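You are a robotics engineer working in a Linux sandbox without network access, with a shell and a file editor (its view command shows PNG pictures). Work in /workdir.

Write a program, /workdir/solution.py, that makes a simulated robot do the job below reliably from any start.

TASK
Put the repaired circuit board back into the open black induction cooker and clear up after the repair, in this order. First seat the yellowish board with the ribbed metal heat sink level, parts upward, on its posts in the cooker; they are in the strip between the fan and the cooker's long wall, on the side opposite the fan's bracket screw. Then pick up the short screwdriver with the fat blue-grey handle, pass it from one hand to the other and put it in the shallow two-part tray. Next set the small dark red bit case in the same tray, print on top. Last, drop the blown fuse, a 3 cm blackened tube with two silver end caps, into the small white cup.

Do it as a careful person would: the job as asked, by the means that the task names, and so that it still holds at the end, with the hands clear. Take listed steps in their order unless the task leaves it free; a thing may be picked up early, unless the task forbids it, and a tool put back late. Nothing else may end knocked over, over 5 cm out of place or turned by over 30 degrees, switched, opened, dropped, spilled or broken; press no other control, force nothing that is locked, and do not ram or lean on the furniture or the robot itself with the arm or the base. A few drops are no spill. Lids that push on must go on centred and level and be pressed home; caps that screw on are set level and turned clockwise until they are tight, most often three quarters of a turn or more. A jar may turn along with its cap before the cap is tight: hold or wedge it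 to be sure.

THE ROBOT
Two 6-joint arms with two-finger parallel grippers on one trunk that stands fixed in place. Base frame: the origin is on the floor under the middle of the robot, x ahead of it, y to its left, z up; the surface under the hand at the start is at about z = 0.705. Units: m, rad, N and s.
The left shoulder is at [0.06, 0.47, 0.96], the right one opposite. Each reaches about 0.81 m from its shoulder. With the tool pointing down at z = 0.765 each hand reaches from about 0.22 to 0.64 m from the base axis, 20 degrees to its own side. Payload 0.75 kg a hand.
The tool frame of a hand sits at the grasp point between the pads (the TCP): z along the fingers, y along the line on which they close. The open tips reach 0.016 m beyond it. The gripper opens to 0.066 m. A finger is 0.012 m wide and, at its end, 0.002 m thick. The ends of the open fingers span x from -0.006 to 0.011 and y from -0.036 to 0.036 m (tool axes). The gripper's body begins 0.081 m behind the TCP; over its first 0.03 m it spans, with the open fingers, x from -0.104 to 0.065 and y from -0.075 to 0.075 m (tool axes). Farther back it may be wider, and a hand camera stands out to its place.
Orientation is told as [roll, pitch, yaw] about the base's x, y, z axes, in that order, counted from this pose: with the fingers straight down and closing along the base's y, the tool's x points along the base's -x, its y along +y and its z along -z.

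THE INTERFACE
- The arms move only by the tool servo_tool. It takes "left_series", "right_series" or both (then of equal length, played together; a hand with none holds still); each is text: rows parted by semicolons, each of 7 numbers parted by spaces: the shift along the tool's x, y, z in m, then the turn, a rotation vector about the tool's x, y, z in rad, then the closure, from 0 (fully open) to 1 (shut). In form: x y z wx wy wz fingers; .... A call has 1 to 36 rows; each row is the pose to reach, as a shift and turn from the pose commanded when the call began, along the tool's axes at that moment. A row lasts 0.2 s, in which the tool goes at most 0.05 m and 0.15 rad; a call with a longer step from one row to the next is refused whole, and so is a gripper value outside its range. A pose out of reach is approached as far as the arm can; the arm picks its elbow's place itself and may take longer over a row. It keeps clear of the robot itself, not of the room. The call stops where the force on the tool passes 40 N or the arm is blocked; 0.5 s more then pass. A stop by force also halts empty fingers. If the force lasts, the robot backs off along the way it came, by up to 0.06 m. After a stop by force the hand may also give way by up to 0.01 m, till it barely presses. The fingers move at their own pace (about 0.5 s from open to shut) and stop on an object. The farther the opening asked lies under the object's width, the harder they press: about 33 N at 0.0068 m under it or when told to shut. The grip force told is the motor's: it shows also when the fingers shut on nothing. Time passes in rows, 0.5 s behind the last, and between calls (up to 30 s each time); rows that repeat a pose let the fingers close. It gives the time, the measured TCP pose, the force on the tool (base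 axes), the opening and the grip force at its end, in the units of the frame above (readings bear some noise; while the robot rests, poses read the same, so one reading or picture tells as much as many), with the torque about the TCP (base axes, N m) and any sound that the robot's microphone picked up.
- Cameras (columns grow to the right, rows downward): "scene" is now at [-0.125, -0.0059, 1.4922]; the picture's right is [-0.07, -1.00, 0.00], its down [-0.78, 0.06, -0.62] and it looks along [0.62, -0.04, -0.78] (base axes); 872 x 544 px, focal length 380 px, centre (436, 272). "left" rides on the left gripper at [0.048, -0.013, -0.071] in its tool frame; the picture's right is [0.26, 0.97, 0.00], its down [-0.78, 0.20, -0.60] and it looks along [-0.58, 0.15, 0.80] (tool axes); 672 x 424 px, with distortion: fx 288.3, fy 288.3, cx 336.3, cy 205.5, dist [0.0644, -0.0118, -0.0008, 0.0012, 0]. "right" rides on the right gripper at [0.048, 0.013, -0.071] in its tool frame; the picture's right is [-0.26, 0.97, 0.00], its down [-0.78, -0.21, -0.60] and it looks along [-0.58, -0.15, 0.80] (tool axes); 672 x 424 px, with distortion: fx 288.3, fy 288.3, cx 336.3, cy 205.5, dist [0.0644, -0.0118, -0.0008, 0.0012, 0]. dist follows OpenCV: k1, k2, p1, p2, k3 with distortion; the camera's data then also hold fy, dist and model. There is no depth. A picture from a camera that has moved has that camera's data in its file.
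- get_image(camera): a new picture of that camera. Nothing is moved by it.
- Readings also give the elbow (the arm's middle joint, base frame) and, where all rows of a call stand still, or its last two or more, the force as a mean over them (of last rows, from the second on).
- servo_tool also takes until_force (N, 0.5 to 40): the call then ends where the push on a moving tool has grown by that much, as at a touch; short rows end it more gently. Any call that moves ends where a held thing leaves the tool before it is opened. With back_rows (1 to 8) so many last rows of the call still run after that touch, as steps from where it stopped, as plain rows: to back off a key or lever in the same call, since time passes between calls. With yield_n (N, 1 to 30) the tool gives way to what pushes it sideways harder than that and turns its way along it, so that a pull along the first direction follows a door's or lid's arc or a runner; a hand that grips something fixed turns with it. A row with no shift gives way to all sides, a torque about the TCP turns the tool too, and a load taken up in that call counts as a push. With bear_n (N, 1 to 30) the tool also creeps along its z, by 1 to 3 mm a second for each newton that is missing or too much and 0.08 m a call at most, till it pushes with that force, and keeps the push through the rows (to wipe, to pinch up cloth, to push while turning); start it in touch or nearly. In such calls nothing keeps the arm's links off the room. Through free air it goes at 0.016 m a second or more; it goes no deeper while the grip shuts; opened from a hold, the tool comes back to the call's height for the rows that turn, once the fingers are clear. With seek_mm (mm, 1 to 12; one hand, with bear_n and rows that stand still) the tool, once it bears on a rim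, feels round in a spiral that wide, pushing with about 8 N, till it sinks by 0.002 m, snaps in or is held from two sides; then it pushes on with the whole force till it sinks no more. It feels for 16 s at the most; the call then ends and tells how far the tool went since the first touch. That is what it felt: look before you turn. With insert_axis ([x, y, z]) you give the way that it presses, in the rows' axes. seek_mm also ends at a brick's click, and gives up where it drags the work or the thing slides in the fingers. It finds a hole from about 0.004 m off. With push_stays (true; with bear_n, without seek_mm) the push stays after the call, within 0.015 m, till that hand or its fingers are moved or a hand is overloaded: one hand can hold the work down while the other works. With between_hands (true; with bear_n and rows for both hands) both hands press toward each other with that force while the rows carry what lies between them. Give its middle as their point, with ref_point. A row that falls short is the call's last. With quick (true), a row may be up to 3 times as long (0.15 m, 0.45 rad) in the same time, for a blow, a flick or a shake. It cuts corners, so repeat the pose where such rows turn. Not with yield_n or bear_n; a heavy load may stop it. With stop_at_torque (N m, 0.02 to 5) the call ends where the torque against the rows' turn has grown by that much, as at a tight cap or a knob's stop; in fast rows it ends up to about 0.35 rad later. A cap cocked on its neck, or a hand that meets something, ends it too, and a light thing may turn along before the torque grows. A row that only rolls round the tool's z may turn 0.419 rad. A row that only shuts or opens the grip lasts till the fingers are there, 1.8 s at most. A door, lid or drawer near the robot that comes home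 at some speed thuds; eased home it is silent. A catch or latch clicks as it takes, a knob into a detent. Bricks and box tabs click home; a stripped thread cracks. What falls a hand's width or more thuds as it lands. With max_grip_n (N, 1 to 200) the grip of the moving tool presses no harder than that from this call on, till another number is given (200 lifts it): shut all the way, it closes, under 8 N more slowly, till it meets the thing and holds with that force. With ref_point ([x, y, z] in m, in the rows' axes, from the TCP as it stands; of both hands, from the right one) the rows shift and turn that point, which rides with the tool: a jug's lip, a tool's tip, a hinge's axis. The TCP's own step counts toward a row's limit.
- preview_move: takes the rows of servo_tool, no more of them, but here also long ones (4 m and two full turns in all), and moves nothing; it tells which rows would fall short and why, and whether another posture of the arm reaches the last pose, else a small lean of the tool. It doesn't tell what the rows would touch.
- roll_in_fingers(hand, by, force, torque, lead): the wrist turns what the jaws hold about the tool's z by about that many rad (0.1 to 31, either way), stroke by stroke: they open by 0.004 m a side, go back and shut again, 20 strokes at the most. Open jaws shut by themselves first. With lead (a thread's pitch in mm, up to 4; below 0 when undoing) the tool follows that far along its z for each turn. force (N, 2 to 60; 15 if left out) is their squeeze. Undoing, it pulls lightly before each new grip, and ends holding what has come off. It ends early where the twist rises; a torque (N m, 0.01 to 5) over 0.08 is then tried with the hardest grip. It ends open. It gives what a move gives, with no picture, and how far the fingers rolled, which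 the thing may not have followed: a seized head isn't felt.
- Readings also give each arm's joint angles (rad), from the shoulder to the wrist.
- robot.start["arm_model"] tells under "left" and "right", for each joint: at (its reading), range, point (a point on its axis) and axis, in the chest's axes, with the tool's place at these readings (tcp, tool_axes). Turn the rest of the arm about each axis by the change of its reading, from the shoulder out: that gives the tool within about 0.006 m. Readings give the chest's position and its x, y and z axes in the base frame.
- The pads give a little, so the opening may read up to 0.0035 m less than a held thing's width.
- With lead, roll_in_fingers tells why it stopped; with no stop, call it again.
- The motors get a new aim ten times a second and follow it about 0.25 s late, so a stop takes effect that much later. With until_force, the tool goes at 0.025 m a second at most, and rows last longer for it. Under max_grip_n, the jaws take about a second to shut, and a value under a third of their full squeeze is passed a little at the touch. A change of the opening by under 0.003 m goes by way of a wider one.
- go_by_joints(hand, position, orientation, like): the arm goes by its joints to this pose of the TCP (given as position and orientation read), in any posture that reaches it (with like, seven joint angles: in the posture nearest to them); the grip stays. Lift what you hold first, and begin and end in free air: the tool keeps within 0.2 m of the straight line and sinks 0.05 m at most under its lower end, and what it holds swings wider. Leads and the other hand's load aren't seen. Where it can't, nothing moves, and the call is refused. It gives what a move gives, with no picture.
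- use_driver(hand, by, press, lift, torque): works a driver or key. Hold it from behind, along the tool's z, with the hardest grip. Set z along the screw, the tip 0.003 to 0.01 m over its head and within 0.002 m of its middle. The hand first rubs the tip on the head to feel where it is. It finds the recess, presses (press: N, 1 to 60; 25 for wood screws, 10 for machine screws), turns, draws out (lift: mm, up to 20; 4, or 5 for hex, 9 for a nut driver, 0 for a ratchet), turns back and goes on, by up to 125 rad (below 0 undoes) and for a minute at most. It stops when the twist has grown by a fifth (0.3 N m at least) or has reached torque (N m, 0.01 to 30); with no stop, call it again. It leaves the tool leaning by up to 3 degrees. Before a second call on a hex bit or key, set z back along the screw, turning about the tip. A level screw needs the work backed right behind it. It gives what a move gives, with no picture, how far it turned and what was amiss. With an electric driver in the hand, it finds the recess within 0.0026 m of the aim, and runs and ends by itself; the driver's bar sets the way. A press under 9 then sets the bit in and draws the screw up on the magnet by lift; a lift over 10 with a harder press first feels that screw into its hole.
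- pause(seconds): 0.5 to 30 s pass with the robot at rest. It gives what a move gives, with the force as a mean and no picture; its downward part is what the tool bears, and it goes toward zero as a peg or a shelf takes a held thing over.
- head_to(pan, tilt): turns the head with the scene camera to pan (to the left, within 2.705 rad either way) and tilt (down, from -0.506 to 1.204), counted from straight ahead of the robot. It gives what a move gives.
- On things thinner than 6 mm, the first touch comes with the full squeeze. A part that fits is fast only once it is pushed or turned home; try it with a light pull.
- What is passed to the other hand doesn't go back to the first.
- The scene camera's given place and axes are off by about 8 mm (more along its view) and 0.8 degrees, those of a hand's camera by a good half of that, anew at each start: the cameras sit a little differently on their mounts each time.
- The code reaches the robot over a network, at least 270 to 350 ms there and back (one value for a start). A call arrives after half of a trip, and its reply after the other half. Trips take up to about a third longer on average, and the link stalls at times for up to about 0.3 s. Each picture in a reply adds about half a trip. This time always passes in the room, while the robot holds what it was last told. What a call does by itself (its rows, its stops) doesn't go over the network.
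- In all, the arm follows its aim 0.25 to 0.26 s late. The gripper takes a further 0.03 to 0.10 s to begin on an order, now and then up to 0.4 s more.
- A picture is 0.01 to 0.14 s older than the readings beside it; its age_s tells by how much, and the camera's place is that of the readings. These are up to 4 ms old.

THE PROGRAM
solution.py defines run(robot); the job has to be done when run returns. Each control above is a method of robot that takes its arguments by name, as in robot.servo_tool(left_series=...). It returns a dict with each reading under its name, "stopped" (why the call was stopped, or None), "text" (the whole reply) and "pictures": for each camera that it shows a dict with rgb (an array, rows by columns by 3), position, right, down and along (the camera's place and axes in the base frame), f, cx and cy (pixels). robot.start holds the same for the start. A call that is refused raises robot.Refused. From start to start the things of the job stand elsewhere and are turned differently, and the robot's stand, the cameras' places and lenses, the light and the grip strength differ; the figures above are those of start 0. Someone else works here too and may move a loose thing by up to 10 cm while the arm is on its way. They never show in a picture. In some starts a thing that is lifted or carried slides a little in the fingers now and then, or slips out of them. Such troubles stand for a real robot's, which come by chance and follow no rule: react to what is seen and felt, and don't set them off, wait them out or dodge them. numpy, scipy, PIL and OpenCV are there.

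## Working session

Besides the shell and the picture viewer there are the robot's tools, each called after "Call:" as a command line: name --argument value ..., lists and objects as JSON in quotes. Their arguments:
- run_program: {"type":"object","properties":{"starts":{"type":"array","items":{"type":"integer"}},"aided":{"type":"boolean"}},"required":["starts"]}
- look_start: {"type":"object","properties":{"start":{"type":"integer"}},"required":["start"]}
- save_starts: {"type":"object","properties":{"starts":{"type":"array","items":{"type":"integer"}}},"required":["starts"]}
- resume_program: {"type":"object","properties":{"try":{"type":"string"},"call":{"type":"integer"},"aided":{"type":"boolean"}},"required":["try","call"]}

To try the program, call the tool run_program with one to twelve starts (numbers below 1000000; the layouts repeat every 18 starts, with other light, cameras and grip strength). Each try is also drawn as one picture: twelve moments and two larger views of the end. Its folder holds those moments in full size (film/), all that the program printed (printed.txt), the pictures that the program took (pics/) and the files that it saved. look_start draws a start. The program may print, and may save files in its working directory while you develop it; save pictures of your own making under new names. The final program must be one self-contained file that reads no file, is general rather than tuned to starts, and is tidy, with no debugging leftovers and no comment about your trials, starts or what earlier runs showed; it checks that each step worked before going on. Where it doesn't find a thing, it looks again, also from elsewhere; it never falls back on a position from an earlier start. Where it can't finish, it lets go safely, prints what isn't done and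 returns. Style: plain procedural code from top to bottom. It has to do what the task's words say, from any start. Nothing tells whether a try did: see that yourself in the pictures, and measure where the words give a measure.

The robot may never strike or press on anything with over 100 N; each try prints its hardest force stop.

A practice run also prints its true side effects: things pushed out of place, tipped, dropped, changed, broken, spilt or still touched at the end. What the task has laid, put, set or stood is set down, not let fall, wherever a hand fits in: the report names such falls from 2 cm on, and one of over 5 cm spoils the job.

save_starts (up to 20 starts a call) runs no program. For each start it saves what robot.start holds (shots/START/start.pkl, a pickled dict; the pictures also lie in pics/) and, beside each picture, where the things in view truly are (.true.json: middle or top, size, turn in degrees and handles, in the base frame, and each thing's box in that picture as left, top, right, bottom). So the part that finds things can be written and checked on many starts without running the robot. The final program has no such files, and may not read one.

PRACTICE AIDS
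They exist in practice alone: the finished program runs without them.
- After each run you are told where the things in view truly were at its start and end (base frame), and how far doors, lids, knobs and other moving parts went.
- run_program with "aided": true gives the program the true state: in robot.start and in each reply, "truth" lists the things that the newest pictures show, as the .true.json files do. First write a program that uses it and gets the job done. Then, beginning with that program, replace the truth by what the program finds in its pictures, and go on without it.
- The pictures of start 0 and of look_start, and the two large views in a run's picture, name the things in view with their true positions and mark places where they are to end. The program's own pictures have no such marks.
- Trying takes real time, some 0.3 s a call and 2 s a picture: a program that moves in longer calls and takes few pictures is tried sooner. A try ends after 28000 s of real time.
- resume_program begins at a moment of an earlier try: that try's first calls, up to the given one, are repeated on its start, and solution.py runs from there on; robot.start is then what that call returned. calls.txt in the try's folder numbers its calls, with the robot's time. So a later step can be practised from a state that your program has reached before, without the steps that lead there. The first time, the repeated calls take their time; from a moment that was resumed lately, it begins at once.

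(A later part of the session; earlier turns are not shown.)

View /workdir/runs/026_start220/film.png

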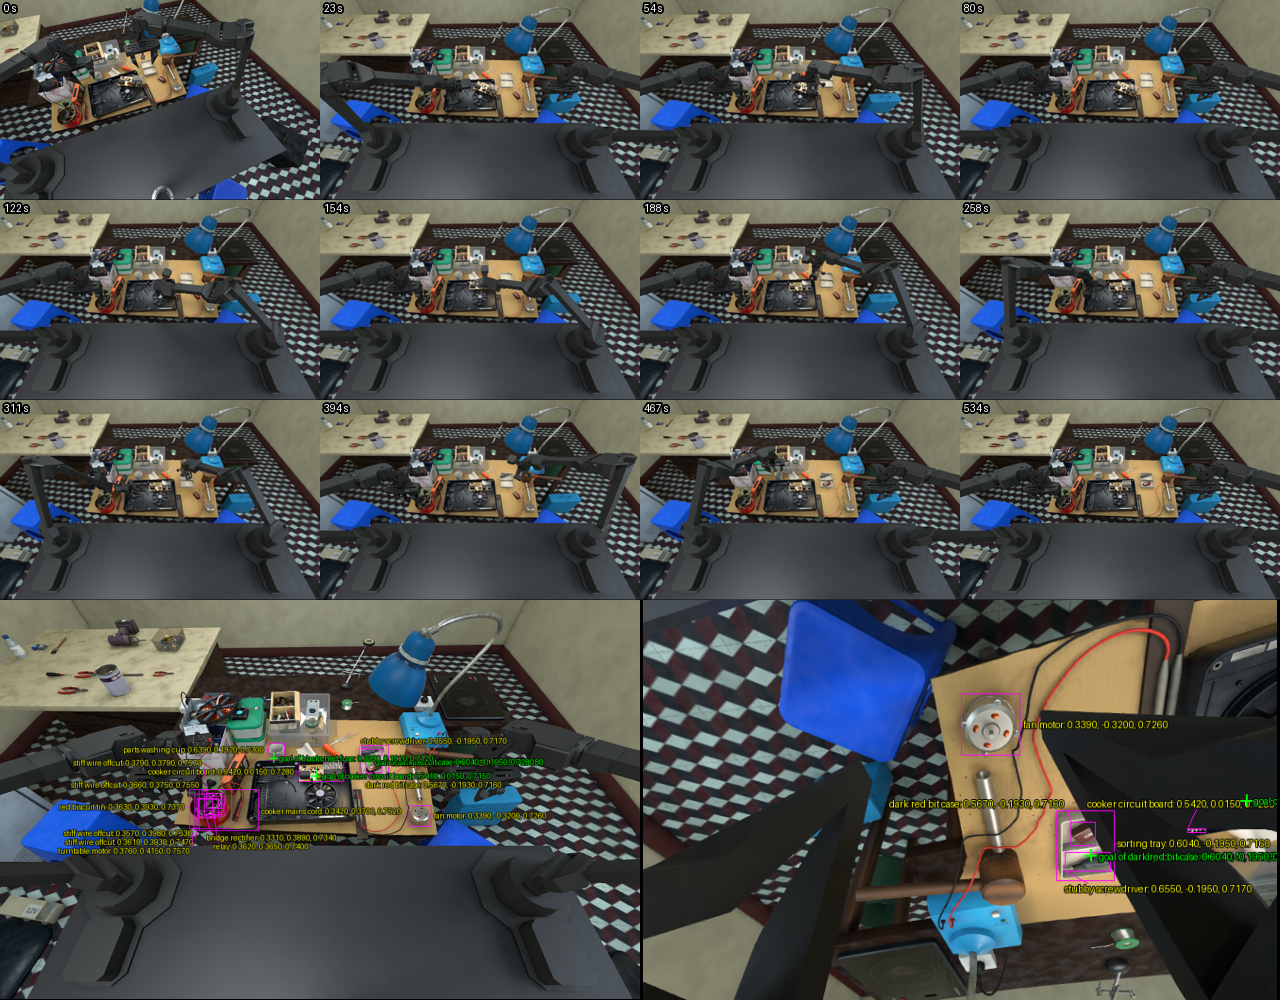

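Call:
run_program --starts '[342,343,344,345,346,347,348,349,350]'

```text
start 342: the program ran to its end; ended at 542 s after 185 calls; force stops 0; side effects: none; picture: runs/027_start342/film.png
truly, at the start (base frame, m): cooker circuit board middle [0.446, -0.029, 0.756], turned -116.0 degrees; cooker's board posts top [0.491, 0.015, 0.715], turned -88.0 degrees; stubby screwdriver middle [0.372, 0.218, 0.717], turned -90.0 degrees; sorting tray middle [0.45, -0.23, 0.716], turned -90.0 degrees; dark red bit case middle [0.349, -0.221, 0.713], turned -18.0 degrees; blackened fuse middle [0.38, 0.139, 0.716], turned -90.0 degrees; parts washing cup middle [0.59, 0.19, 0.73], turned -90.0 degrees; lamp shade middle [0.605, -0.242, 1.047], turned to -0.0 degrees (shut -25.0, open 25.0); red-tipped tester probe middle [0.338, -0.123, 0.716], turned 3.0 degrees; black-tipped tester probe middle [0.336, -0.11, 0.716], turned 3.0 degrees; red tester lead middle [0.426, -0.312, 0.732]; black tester lead middle [0.411, -0.323, 0.732]; flat steel bar middle [0.312, -0.122, 0.708], turned -178.0 degrees; fan motor middle [0.289, -0.32, 0.726], turned -70.0 degrees; round steel tube middle [0.443, -0.344, 0.716], turned -2.0 degrees; induction cooker base middle [0.398, 0.084, 0.725], turned -88.0 degrees
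truly, at the end (base frame, m): cooker circuit board middle [0.493, 0.016, 0.728], turned -88.0 degrees; cooker's board posts top [0.491, 0.015, 0.715], turned -88.0 degrees; stubby screwdriver middle [0.452, -0.262, 0.717], turned 174.0 degrees; sorting tray middle [0.451, -0.229, 0.716], turned -90.0 degrees; dark red bit case middle [0.454, -0.191, 0.716], turned 0.0 degrees; blackened fuse middle [0.59, 0.185, 0.712], turned -9.0 degrees; parts washing cup middle [0.59, 0.19, 0.73], turned -90.0 degrees; cooker mains cord middle [0.292, 0.37, 0.752]; stiff wire offcut middle [0.316, 0.375, 0.755], turned -5.0 degrees; stiff wire offcut middle [0.329, 0.379, 0.757], turned 53.0 degrees; stiff wire offcut middle [0.307, 0.398, 0.753], turned -9.0 degrees; stiff wire offcut middle [0.311, 0.393, 0.747], turned 128.0 degrees; turntable motor middle [0.326, 0.415, 0.757], turned -81.0 degrees; relay middle [0.312, 0.365, 0.74], turned -103.0 degrees; bridge rectifier middle [0.281, 0.389, 0.734], turned -119.0 degrees; fan motor middle [0.289, -0.32, 0.726], turned -70.0 degrees
truly, parts that move: lamp shade turns from -25 (shut) to 25 (open) degrees: -0 at the start, -0 to -0 on the way, -0 at the end; cooker fan rotor turns from 0 (shut) to 360 (open) degrees: -0 at the start, -0 to -0 on the way, 0 at the end; digital multimeter dial turns from 0 (shut) to 135 (open) degrees: -0 at the start, -0 to -0 on the way, -0 at the end; torch switch slides from 0 (shut) to 5 (open) mm: 0 at the start, 0 to 0 on the way, 0 at the end; small fan rotor turns from 0 (shut) to 360 (open) degrees: 0 at the start, 0 to 0 on the way, 0 at the end

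start 343: the program ran to its end; ended at 552 s after 199 calls; force stops 0; side effects: none; picture: runs/027_start343/film.png
truly, at the start (base frame, m): cooker circuit board middle [0.446, 0.021, 0.756], turned -116.0 degrees; stubby screwdriver middle [0.371, 0.268, 0.717], turned -90.0 degrees; sorting tray middle [0.509, -0.167, 0.716], turned 93.0 degrees; dark red bit case middle [0.379, -0.203, 0.713], turned -87.0 degrees; blackened fuse middle [0.38, 0.189, 0.716], turned -90.0 degrees; parts washing cup middle [0.593, 0.222, 0.73], turned 4.0 degrees; lamp shade middle [0.605, -0.192, 1.047], turned to -0.0 degrees (shut -25.0, open 25.0); red-tipped tester probe middle [0.338, -0.073, 0.716], turned 3.0 degrees; black-tipped tester probe middle [0.336, -0.06, 0.716], turned 3.0 degrees; flat steel bar middle [0.312, -0.072, 0.708], turned -178.0 degrees; fan bracket screw middle [0.317, 0.073, 0.729], turned -88.0 degrees; red tester lead middle [0.426, -0.262, 0.734]; fan motor middle [0.289, -0.269, 0.726], turned -70.0 degrees; black tester lead middle [0.411, -0.273, 0.731]; induction cooker base middle [0.398, 0.134, 0.725], turned -88.0 degrees; cooker fan rotor middle [0.381, 0.066, 0.718], turned to -0.0 degrees (shut 0.0, open 360.0)
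truly, at the end (base frame, m): cooker circuit board middle [0.49, 0.065, 0.728], turned -88.0 degrees; cooker's board posts top [0.492, 0.065, 0.715], turned -88.0 degrees; stubby screwdriver middle [0.519, -0.202, 0.717], turned 34.0 degrees; sorting tray middle [0.509, -0.167, 0.716], turned 93.0 degrees; dark red bit case middle [0.511, -0.13, 0.716], turned -17.0 degrees; blackened fuse middle [0.586, 0.224, 0.712], turned 94.0 degrees; parts washing cup middle [0.593, 0.222, 0.73], turned 4.0 degrees; cooker mains cord middle [0.292, 0.42, 0.752]; stiff wire offcut middle [0.316, 0.425, 0.755], turned -5.0 degrees; stiff wire offcut middle [0.329, 0.429, 0.757], turned 53.0 degrees; relay middle [0.312, 0.415, 0.74], turned -103.0 degrees; stiff wire offcut middle [0.307, 0.449, 0.753], turned -9.0 degrees; stiff wire offcut middle [0.311, 0.443, 0.747], turned 128.0 degrees; bridge rectifier middle [0.28, 0.439, 0.734], turned -119.0 degrees; fan motor middle [0.289, -0.269, 0.726], turned -70.0 degrees; turntable motor middle [0.326, 0.465, 0.757], turned -81.0 degrees
truly, parts that move: lamp shade turns from -25 (shut) to 25 (open) degrees: -0 at the start, -0 to -0 on the way, -0 at the end; cooker fan rotor turns from 0 (shut) to 360 (open) degrees: -0 at the start, -0 to -0 on the way, 0 at the end; torch switch slides from 0 (shut) to 5 (open) mm: 0 at the start, 0 to 0 on the way, 0 at the end; digital multimeter dial turns from 0 (shut) to 135 (open) degrees: -0 at the start, -0 to -0 on the way, -0 at the end; clamp meter jaw lever turns from 0 (shut) to 24 (open) degrees: -0 at the start, -0 to -0 on the way, -0 at the end; small fan rotor turns from 0 (shut) to 360 (open) degrees: 0 at the start, 0 to 0 on the way, 0 at the end

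start 344: the program ran to its end; ended at 587 s after 209 calls; force stops 0; side effects: none; picture: runs/027_start344/film.png
truly, at the start (base frame, m): cooker circuit board middle [0.496, -0.029, 0.756], turned -116.0 degrees; stubby screwdriver middle [0.422, 0.218, 0.717], turned -90.0 degrees; sorting tray middle [0.519, -0.234, 0.716], turned 1.0 degrees; dark red bit case middle [0.329, -0.165, 0.713], turned 8.0 degrees; blackened fuse middle [0.43, 0.139, 0.716], turned -90.0 degrees; parts washing cup middle [0.64, 0.19, 0.73], turned -90.0 degrees; fan motor middle [0.339, -0.32, 0.726], turned -70.0 degrees; red-tipped tester probe middle [0.388, -0.123, 0.716], turned 3.0 degrees; red tester lead middle [0.477, -0.311, 0.733]; black tester lead middle [0.461, -0.323, 0.731]; black-tipped tester probe middle [0.386, -0.11, 0.716], turned 3.0 degrees; lamp shade middle [0.655, -0.242, 1.047], turned to -0.0 degrees (shut -25.0, open 25.0); flat steel bar middle [0.362, -0.122, 0.708], turned -178.0 degrees; fan bracket screw middle [0.367, 0.023, 0.729], turned -88.0 degrees; round steel tube middle [0.493, -0.344, 0.716], turned -2.0 degrees; induction cooker base middle [0.448, 0.084, 0.725], turned -88.0 degrees
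truly, at the end (base frame, m): cooker circuit board middle [0.544, 0.016, 0.728], turned -88.0 degrees; cooker's board posts top [0.541, 0.015, 0.715], turned -88.0 degrees; stubby screwdriver middle [0.564, -0.239, 0.717], turned -63.0 degrees; sorting tray middle [0.519, -0.234, 0.716], turned 1.0 degrees; dark red bit case middle [0.486, -0.227, 0.716], turned 122.0 degrees; blackened fuse middle [0.641, 0.196, 0.712], turned -8.0 degrees; parts washing cup middle [0.64, 0.19, 0.73], turned -90.0 degrees; cooker mains cord middle [0.342, 0.37, 0.752]; stiff wire offcut middle [0.366, 0.375, 0.755], turned -5.0 degrees; stiff wire offcut middle [0.357, 0.398, 0.753], turned -9.0 degrees; stiff wire offcut middle [0.379, 0.379, 0.757], turned 53.0 degrees; stiff wire offcut middle [0.361, 0.393, 0.747], turned 128.0 degrees; bridge rectifier middle [0.331, 0.389, 0.734], turned -119.0 degrees; relay middle [0.362, 0.365, 0.74], turned -103.0 degrees; turntable motor middle [0.376, 0.415, 0.757], turned -81.0 degrees; fan motor middle [0.339, -0.32, 0.726], turned -70.0 degrees
truly, parts that move: lamp shade turns from -25 (shut) to 25 (open) degrees: -0 at the start, -0 to -0 on the way, -0 at the end; cooker fan rotor turns from 0 (shut) to 360 (open) degrees: -0 at the start, -0 to -0 on the way, 0 at the end; digital multimeter dial turns from 0 (shut) to 135 (open) degrees: -0 at the start, -0 to -0 on the way, -0 at the end; torch switch slides from 0 (shut) to 5 (open) mm: 0 at the start, 0 to 0 on the way, 0 at the end; lamp switch slides from 0 (shut) to 8 (open) mm: 8 at the start, 8 to 8 on the way, 8 at the end; small fan rotor turns from 0 (shut) to 360 (open) degrees: 0 at the start, 0 to 0 on the way, 0 at the end; needle multimeter dial turns from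 0 (shut) to 80 (open) degrees: 0 at the start, 0 to 0 on the way, 0 at the end

start 345: the program ran to its end; ended at 517 s after 179 calls; force stops 0; side effects: none; picture: runs/027_start345/film.png
truly, at the start (base frame, m): cooker circuit board middle [0.496, -0.029, 0.756], turned -116.0 degrees; stubby screwdriver middle [0.422, 0.218, 0.717], turned -90.0 degrees; sorting tray middle [0.502, -0.218, 0.716], turned 21.0 degrees; dark red bit case middle [0.355, -0.186, 0.713], turned -129.0 degrees; blackened fuse middle [0.43, 0.139, 0.716], turned -90.0 degrees; parts washing cup middle [0.64, 0.19, 0.73], turned -90.0 degrees; red-tipped tester probe middle [0.388, -0.123, 0.716], turned 3.0 degrees; black-tipped tester probe middle [0.386, -0.11, 0.716], turned 3.0 degrees; lamp shade middle [0.655, -0.242, 1.047], turned to -0.0 degrees (shut -25.0, open 25.0); flat steel bar middle [0.362, -0.122, 0.708], turned -178.0 degrees; fan bracket screw middle [0.367, 0.023, 0.729], turned -88.0 degrees; fan motor middle [0.339, -0.32, 0.726], turned -70.0 degrees; cooker mains cord middle [0.342, 0.37, 0.752]; stiff wire offcut middle [0.366, 0.375, 0.755], turned -5.0 degrees; induction cooker base middle [0.448, 0.084, 0.725], turned -88.0 degrees; stiff wire offcut middle [0.379, 0.379, 0.757], turned 53.0 degrees
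truly, at the end (base frame, m): cooker circuit board middle [0.541, 0.016, 0.728], turned -88.0 degrees; cooker's board posts top [0.541, 0.015, 0.715], turned -88.0 degrees; stubby screwdriver middle [0.545, -0.207, 0.717], turned -39.0 degrees; sorting tray middle [0.506, -0.215, 0.716], turned 21.0 degrees; dark red bit case middle [0.473, -0.225, 0.716], turned 140.0 degrees; blackened fuse middle [0.639, 0.186, 0.712], turned 88.0 degrees; parts washing cup middle [0.64, 0.19, 0.73], turned -90.0 degrees; cooker mains cord middle [0.342, 0.37, 0.752]; stiff wire offcut middle [0.366, 0.375, 0.755], turned -5.0 degrees; stiff wire offcut middle [0.357, 0.398, 0.753], turned -9.0 degrees; stiff wire offcut middle [0.379, 0.379, 0.757], turned 53.0 degrees; stiff wire offcut middle [0.361, 0.393, 0.747], turned 128.0 degrees; relay middle [0.362, 0.365, 0.74], turned -103.0 degrees; turntable motor middle [0.376, 0.415, 0.757], turned -81.0 degrees; fan motor middle [0.339, -0.32, 0.726], turned -70.0 degrees; red biscuit tin middle [0.363, 0.393, 0.737], turned -90.0 degrees
truly, parts that move: lamp shade turns from -25 (shut) to 25 (open) degrees: -0 at the start, -0 to -0 on the way, -0 at the end; cooker fan rotor turns from 0 (shut) to 360 (open) degrees: -0 at the start, -0 to -0 on the way, 0 at the end; digital multimeter dial turns from 0 (shut) to 135 (open) degrees: -0 at the start, -0 to -0 on the way, -0 at the end; torch switch slides from 0 (shut) to 5 (open) mm: 0 at the start, 0 to 0 on the way, 0 at the end; small fan rotor turns from 0 (shut) to 360 (open) degrees: 0 at the start, 0 to 0 on the way, 0 at the end

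start 346: the program ran to its end; ended at 569 s after 202 calls; force stops 0; side effects: none; picture: runs/027_start346/film.png
truly, at the start (base frame, m): cooker circuit board middle [0.496, -0.029, 0.756], turned -116.0 degrees; cooker's board posts top [0.541, 0.015, 0.715], turned -88.0 degrees; stubby screwdriver middle [0.422, 0.218, 0.717], turned -90.0 degrees; sorting tray middle [0.606, -0.195, 0.716], turned -3.0 degrees; dark red bit case middle [0.452, -0.253, 0.713], turned 25.0 degrees; blackened fuse middle [0.43, 0.139, 0.716], turned -90.0 degrees; parts washing cup middle [0.64, 0.19, 0.73], turned -90.0 degrees; fan bracket screw middle [0.367, 0.023, 0.729], turned -88.0 degrees; lamp shade middle [0.655, -0.242, 1.047], turned to -0.0 degrees (shut -25.0, open 25.0); induction cooker base middle [0.448, 0.084, 0.725], turned -88.0 degrees; cooker fan rotor middle [0.431, 0.016, 0.718], turned to -0.0 degrees (shut 0.0, open 360.0); fan motor middle [0.339, -0.32, 0.726], turned -70.0 degrees; red-tipped tester probe middle [0.388, -0.123, 0.716], turned 3.0 degrees; black-tipped tester probe middle [0.386, -0.11, 0.716], turned 3.0 degrees; flat steel bar middle [0.362, -0.122, 0.708], turned -178.0 degrees; black tester lead middle [0.461, -0.323, 0.731]
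truly, at the end (base frame, m): cooker circuit board middle [0.543, 0.016, 0.728], turned -88.0 degrees; cooker's board posts top [0.541, 0.015, 0.715], turned -88.0 degrees; stubby screwdriver middle [0.66, -0.202, 0.717], turned -72.0 degrees; sorting tray middle [0.605, -0.196, 0.716], turned -2.0 degrees; dark red bit case middle [0.571, -0.194, 0.716], turned -52.0 degrees; parts washing cup middle [0.64, 0.19, 0.73], turned -90.0 degrees; cooker mains cord middle [0.342, 0.37, 0.752]; stiff wire offcut middle [0.366, 0.375, 0.755], turned -5.0 degrees; stiff wire offcut middle [0.357, 0.398, 0.753], turned -9.0 degrees; bridge rectifier middle [0.331, 0.389, 0.734], turned -119.0 degrees; stiff wire offcut middle [0.361, 0.393, 0.747], turned 128.0 degrees; stiff wire offcut middle [0.379, 0.379, 0.757], turned 53.0 degrees; relay middle [0.362, 0.365, 0.74], turned -103.0 degrees; turntable motor middle [0.376, 0.415, 0.757], turned -81.0 degrees; fan motor middle [0.339, -0.32, 0.726], turned -70.0 degrees; ceramic terminal middle [0.35, 0.423, 0.737], turned 143.0 degrees
truly, parts that move: lamp shade turns from -25 (shut) to 25 (open) degrees: -0 at the start, -0 to -0 on the way, -0 at the end; cooker fan rotor turns from 0 (shut) to 360 (open) degrees: -0 at the start, -0 to -0 on the way, 0 at the end; digital multimeter dial turns from 0 (shut) to 135 (open) degrees: -0 at the start, -0 to -0 on the way, -0 at the end; torch switch slides from 0 (shut) to 5 (open) mm: 0 at the start, 0 to 0 on the way, 0 at the end; lamp switch slides from 0 (shut) to 8 (open) mm: 8 at the start, 8 to 8 on the way, 8 at the end; small fan rotor turns from 0 (shut) to 360 (open) degrees: 0 at the start, 0 to 0 on the way, 0 at the end

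start 347: the program ran to its end; ended at 580 s after 209 calls; force stops 0; side effects: none; picture: runs/027_start347/film.png
truly, at the start (base frame, m): cooker circuit board middle [0.496, 0.021, 0.756], turned -116.0 degrees; stubby screwdriver middle [0.422, 0.268, 0.717], turned -90.0 degrees; sorting tray middle [0.548, -0.162, 0.716], turned -100.0 degrees; dark red bit case middle [0.438, -0.129, 0.713], turned -41.0 degrees; blackened fuse middle [0.43, 0.189, 0.716], turned -90.0 degrees; parts washing cup middle [0.64, 0.24, 0.73], turned -90.0 degrees; red-tipped tester probe middle [0.388, -0.073, 0.716], turned 3.0 degrees; black-tipped tester probe middle [0.386, -0.06, 0.716], turned 3.0 degrees; flat steel bar middle [0.362, -0.072, 0.708], turned -178.0 degrees; digital multimeter dial middle [0.503, 0.367, 0.743], turned to -0.0 degrees (shut 0.0, open 135.0); red meter lead middle [0.489, 0.432, 0.77]; digital multimeter middle [0.519, 0.383, 0.743], turned 6.0 degrees; induction cooker base middle [0.448, 0.134, 0.725], turned -88.0 degrees; stiff wire offcut middle [0.366, 0.425, 0.755], turned -5.0 degrees; fan motor middle [0.339, -0.27, 0.726], turned -70.0 degrees; stiff wire offcut middle [0.379, 0.429, 0.757], turned 53.0 degrees
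truly, at the end (base frame, m): cooker circuit board middle [0.543, 0.065, 0.728], turned -89.0 degrees; cooker's board posts top [0.541, 0.065, 0.715], turned -88.0 degrees; stubby screwdriver middle [0.552, -0.131, 0.717], turned -37.0 degrees; sorting tray middle [0.548, -0.162, 0.716], turned -100.0 degrees; dark red bit case middle [0.546, -0.196, 0.716], turned -10.0 degrees; blackened fuse middle [0.638, 0.241, 0.712], turned 15.0 degrees; parts washing cup middle [0.64, 0.24, 0.73], turned -90.0 degrees; cooker mains cord middle [0.342, 0.42, 0.752]; stiff wire offcut middle [0.366, 0.425, 0.755], turned -5.0 degrees; relay middle [0.362, 0.415, 0.74], turned -103.0 degrees; stiff wire offcut middle [0.379, 0.429, 0.757], turned 53.0 degrees; stiff wire offcut middle [0.357, 0.448, 0.753], turned -9.0 degrees; bridge rectifier middle [0.331, 0.439, 0.734], turned -119.0 degrees; stiff wire offcut middle [0.361, 0.443, 0.747], turned 128.0 degrees; fan motor middle [0.339, -0.27, 0.726], turned -70.0 degrees; turntable motor middle [0.376, 0.465, 0.757], turned -81.0 degrees
truly, parts that move: digital multimeter dial turns from 0 (shut) to 135 (open) degrees: -0 at the start, -0 to -0 on the way, -0 at the end; cooker fan rotor turns from 0 (shut) to 360 (open) degrees: -0 at the start, -0 to -0 on the way, -0 at the end; torch switch slides from 0 (shut) to 5 (open) mm: 0 at the start, 0 to 0 on the way, 0 at the end; clamp meter jaw lever turns from 0 (shut) to 24 (open) degrees: -0 at the start, -0 to -0 on the way, -0 at the end; lamp shade turns from -25 (shut) to 25 (open) degrees: -0 at the start, -0 to -0 on the way, -0 at the end; lamp switch slides from 0 (shut) to 8 (open) mm: 8 at the start, 8 to 8 on the way, 8 at the end; small fan rotor turns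 from 0 (shut) to 360 (open) degrees: 0 at the start, 0 to 0 on the way, 0 at the end

start 348: the program ran to its end; ended at 570 s after 193 calls; force stops 0; side effects: none; picture: runs/027_start348/film.png
truly, at the start (base frame, m): cooker circuit board middle [0.546, -0.079, 0.756], turned -116.0 degrees; stubby screwdriver middle [0.472, 0.168, 0.717], turned -90.0 degrees; sorting tray middle [0.55, -0.28, 0.716], turned -90.0 degrees; dark red bit case middle [0.432, -0.235, 0.713], turned 64.0 degrees; blackened fuse middle [0.48, 0.089, 0.716], turned -90.0 degrees; parts washing cup middle [0.69, 0.14, 0.73], turned -90.0 degrees; fan bracket screw middle [0.417, -0.027, 0.729], turned -88.0 degrees; fan motor middle [0.389, -0.37, 0.726], turned -70.0 degrees; lamp shade middle [0.705, -0.292, 1.047], turned to -0.0 degrees (shut -25.0, open 25.0); red-tipped tester probe middle [0.438, -0.173, 0.716], turned 3.0 degrees; black-tipped tester probe middle [0.436, -0.16, 0.716], turned 3.0 degrees; black tester lead middle [0.511, -0.373, 0.732]; flat steel bar middle [0.412, -0.172, 0.708], turned -178.0 degrees; red tester lead middle [0.526, -0.362, 0.732]; induction cooker base middle [0.498, 0.033, 0.725], turned -88.0 degrees; cooker fan rotor middle [0.481, -0.034, 0.718], turned to -0.0 degrees (shut 0.0, open 360.0)
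truly, at the end (base frame, m): cooker circuit board middle [0.592, -0.036, 0.728], turned -88.0 degrees; cooker's board posts top [0.591, -0.035, 0.715], turned -88.0 degrees; stubby screwdriver middle [0.549, -0.315, 0.717], turned 179.0 degrees; sorting tray middle [0.55, -0.28, 0.716], turned -90.0 degrees; dark red bit case middle [0.551, -0.243, 0.716], turned 0.0 degrees; blackened fuse middle [0.694, 0.148, 0.712], turned -39.0 degrees; parts washing cup middle [0.689, 0.14, 0.73], turned -90.0 degrees; cooker mains cord middle [0.392, 0.32, 0.752]; bridge rectifier middle [0.381, 0.339, 0.734], turned -119.0 degrees; stiff wire offcut middle [0.407, 0.348, 0.753], turned -9.0 degrees; stiff wire offcut middle [0.416, 0.325, 0.755], turned -5.0 degrees; stiff wire offcut middle [0.411, 0.343, 0.747], turned 128.0 degrees; turntable motor middle [0.426, 0.365, 0.757], turned -81.0 degrees; ceramic terminal middle [0.4, 0.373, 0.737], turned 143.0 degrees; stiff wire offcut middle [0.429, 0.329, 0.757], turned 53.0 degrees; relay middle [0.412, 0.315, 0.74], turned -103.0 degrees
truly, parts that move: lamp shade turns from -25 (shut) to 25 (open) degrees: -0 at the start, -0 to -0 on the way, -0 at the end; cooker fan rotor turns from 0 (shut) to 360 (open) degrees: -0 at the start, -0 to -0 on the way, -0 at the end; digital multimeter dial turns from 0 (shut) to 135 (open) degrees: -0 at the start, -0 to -0 on the way, -0 at the end; torch switch slides from 0 (shut) to 5 (open) mm: 0 at the start, 0 to 0 on the way, 0 at the end; lamp switch slides from 0 (shut) to 8 (open) mm: 8 at the start, 8 to 8 on the way, 8 at the end; small fan rotor turns from 0 (shut) to 360 (open) degrees: 0 at the start, 0 to 0 on the way, 0 at the end; needle multimeter dial turns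 from 0 (shut) to 80 (open) degrees: 0 at the start, 0 to 0 on the way, 0 at the end

start 349: the program ran to its end; ended at 551 s after 200 calls; force stops 0; side effects: none; picture: runs/027_start349/film.png
truly, at the start (base frame, m): cooker circuit board middle [0.496, -0.079, 0.756], turned -116.0 degrees; stubby screwdriver middle [0.422, 0.168, 0.717], turned -90.0 degrees; sorting tray middle [0.538, -0.255, 0.716], turned -83.0 degrees; dark red bit case middle [0.331, -0.273, 0.713], turned 53.0 degrees; blackened fuse middle [0.43, 0.089, 0.716], turned -90.0 degrees; parts washing cup middle [0.64, 0.14, 0.73], turned -90.0 degrees; fan bracket screw middle [0.367, -0.027, 0.729], turned -88.0 degrees; induction cooker base middle [0.448, 0.034, 0.725], turned -88.0 degrees; red-tipped tester probe middle [0.388, -0.173, 0.716], turned 3.0 degrees; black-tipped tester probe middle [0.386, -0.16, 0.716], turned 3.0 degrees; cooker fan rotor middle [0.431, -0.034, 0.718], turned to 0.0 degrees (shut 0.0, open 360.0); flat steel bar middle [0.362, -0.172, 0.708], turned -178.0 degrees; fan motor middle [0.339, -0.37, 0.726], turned -70.0 degrees; lamp shade middle [0.655, -0.292, 1.047], turned to -0.0 degrees (shut -25.0, open 25.0); red meter probe middle [0.369, 0.255, 0.71], turned 176.0 degrees; black tester lead middle [0.461, -0.373, 0.731]
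truly, at the end (base frame, m): cooker circuit board middle [0.541, -0.034, 0.728], turned -88.0 degrees; cooker's board posts top [0.541, -0.035, 0.715], turned -88.0 degrees; stubby screwdriver middle [0.547, -0.288, 0.717], turned 25.0 degrees; sorting tray middle [0.538, -0.255, 0.716], turned -83.0 degrees; dark red bit case middle [0.534, -0.219, 0.716], turned -22.0 degrees; blackened fuse middle [0.647, 0.145, 0.712], turned -59.0 degrees; parts washing cup middle [0.638, 0.14, 0.73], turned -92.0 degrees; cooker mains cord middle [0.342, 0.32, 0.752]; stiff wire offcut middle [0.357, 0.348, 0.753], turned -9.0 degrees; stiff wire offcut middle [0.366, 0.325, 0.755], turned -5.0 degrees; stiff wire offcut middle [0.361, 0.343, 0.747], turned 128.0 degrees; bridge rectifier middle [0.331, 0.339, 0.734], turned -119.0 degrees; turntable motor middle [0.376, 0.365, 0.757], turned -81.0 degrees; stiff wire offcut middle [0.379, 0.329, 0.757], turned 53.0 degrees; ceramic terminal middle [0.35, 0.373, 0.737], turned 143.0 degrees; relay middle [0.362, 0.315, 0.74], turned -103.0 degrees
truly, parts that move: cooker fan rotor turns from 0 (shut) to 360 (open) degrees: 0 at the start, 0 to 0 on the way, 0 at the end; lamp shade turns from -25 (shut) to 25 (open) degrees: -0 at the start, -0 to -0 on the way, -0 at the end; digital multimeter dial turns from 0 (shut) to 135 (open) degrees: -0 at the start, -0 to -0 on the way, -0 at the end; torch switch slides from 0 (shut) to 5 (open) mm: 0 at the start, 0 to 0 on the way, 0 at the end; small fan rotor turns from 0 (shut) to 360 (open) degrees: 0 at the start, 0 to 0 on the way, 0 at the end

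start 350: the program ran to its end; ended at 562 s after 193 calls; force stops 0; side effects: none; picture: runs/027_start350/film.png
truly, at the start (base frame, m): cooker circuit board middle [0.546, 0.021, 0.756], turned -116.0 degrees; cooker's board posts top [0.591, 0.065, 0.715], turned -88.0 degrees; stubby screwdriver middle [0.472, 0.268, 0.717], turned -90.0 degrees; sorting tray middle [0.573, -0.144, 0.716], turned 88.0 degrees; dark red bit case middle [0.428, -0.133, 0.713], turned 18.0 degrees; blackened fuse middle [0.48, 0.189, 0.716], turned -90.0 degrees; parts washing cup middle [0.69, 0.24, 0.73], turned -90.0 degrees; red-tipped tester probe middle [0.438, -0.073, 0.716], turned 3.0 degrees; black-tipped tester probe middle [0.436, -0.06, 0.716], turned 3.0 degrees; flat steel bar middle [0.412, -0.072, 0.708], turned -178.0 degrees; fan bracket screw middle [0.417, 0.073, 0.729], turned -88.0 degrees; induction cooker base middle [0.498, 0.133, 0.725], turned -88.0 degrees; red meter probe middle [0.419, 0.355, 0.71], turned 176.0 degrees; fan motor middle [0.389, -0.27, 0.726], turned -70.0 degrees; cooker mains cord middle [0.392, 0.42, 0.752]; stiff wire offcut middle [0.416, 0.425, 0.755], turned -5.0 degrees
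truly, at the end (base frame, m): cooker circuit board middle [0.59, 0.064, 0.728], turned -89.0 degrees; cooker's board posts top [0.591, 0.065, 0.715], turned -88.0 degrees; stubby screwdriver middle [0.574, -0.19, 0.717], turned -32.0 degrees; sorting tray middle [0.57, -0.148, 0.716], turned 88.0 degrees; dark red bit case middle [0.575, -0.11, 0.716], turned -2.0 degrees; blackened fuse middle [0.687, 0.236, 0.712], turned -54.0 degrees; parts washing cup middle [0.69, 0.24, 0.73], turned -90.0 degrees; cooker mains cord middle [0.392, 0.42, 0.752]; stiff wire offcut middle [0.416, 0.425, 0.755], turned -5.0 degrees; relay middle [0.412, 0.415, 0.74], turned -103.0 degrees; stiff wire offcut middle [0.407, 0.448, 0.753], turned -9.0 degrees; stiff wire offcut middle [0.411, 0.443, 0.747], turned 128.0 degrees; stiff wire offcut middle [0.429, 0.429, 0.757], turned 53.0 degrees; fan motor middle [0.389, -0.27, 0.726], turned -70.0 degrees; turntable motor middle [0.426, 0.465, 0.757], turned -81.0 degrees; ceramic terminal middle [0.4, 0.473, 0.737], turned 143.0 degrees
truly, parts that move: cooker fan rotor turns from 0 (shut) to 360 (open) degrees: -0 at the start, -0 to -0 on the way, -0 at the end; torch switch slides from 0 (shut) to 5 (open) mm: 0 at the start, 0 to 0 on the way, 0 at the end; digital multimeter dial turns from 0 (shut) to 135 (open) degrees: -0 at the start, -0 to -0 on the way, -0 at the end; clamp meter jaw lever turns from 0 (shut) to 24 (open) degrees: -0 at the start, -0 to -0 on the way, -0 at the end; lamp shade turns from -25 (shut) to 25 (open) degrees: -0 at the start, -0 to -0 on the way, -0 at the end; small fan rotor turns from 0 (shut) to 360 (open) degrees: 0 at the start, 0 to 0 on the way, 0 at the end
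```

```bash
cd /workdir; for d in runs/027_*; do echo "$d: $(cat $d/printed.txt | tr '\n' '|')"; done; ls runs/027_start346/pics | tail -12
```

```text
runs/027_start342: 
runs/027_start343: 
runs/027_start344: 
runs/027_start345: 
runs/027_start346: 
runs/027_start347: 
runs/027_start348: 
runs/027_start349: 
runs/027_start350: 
210_left.json
210_left.png
213_left.json
213_left.png
216_left.json
216_left.png
224_left.json
224_left.png
234_left.json
234_left.png
236_left.json
236_left.png
```

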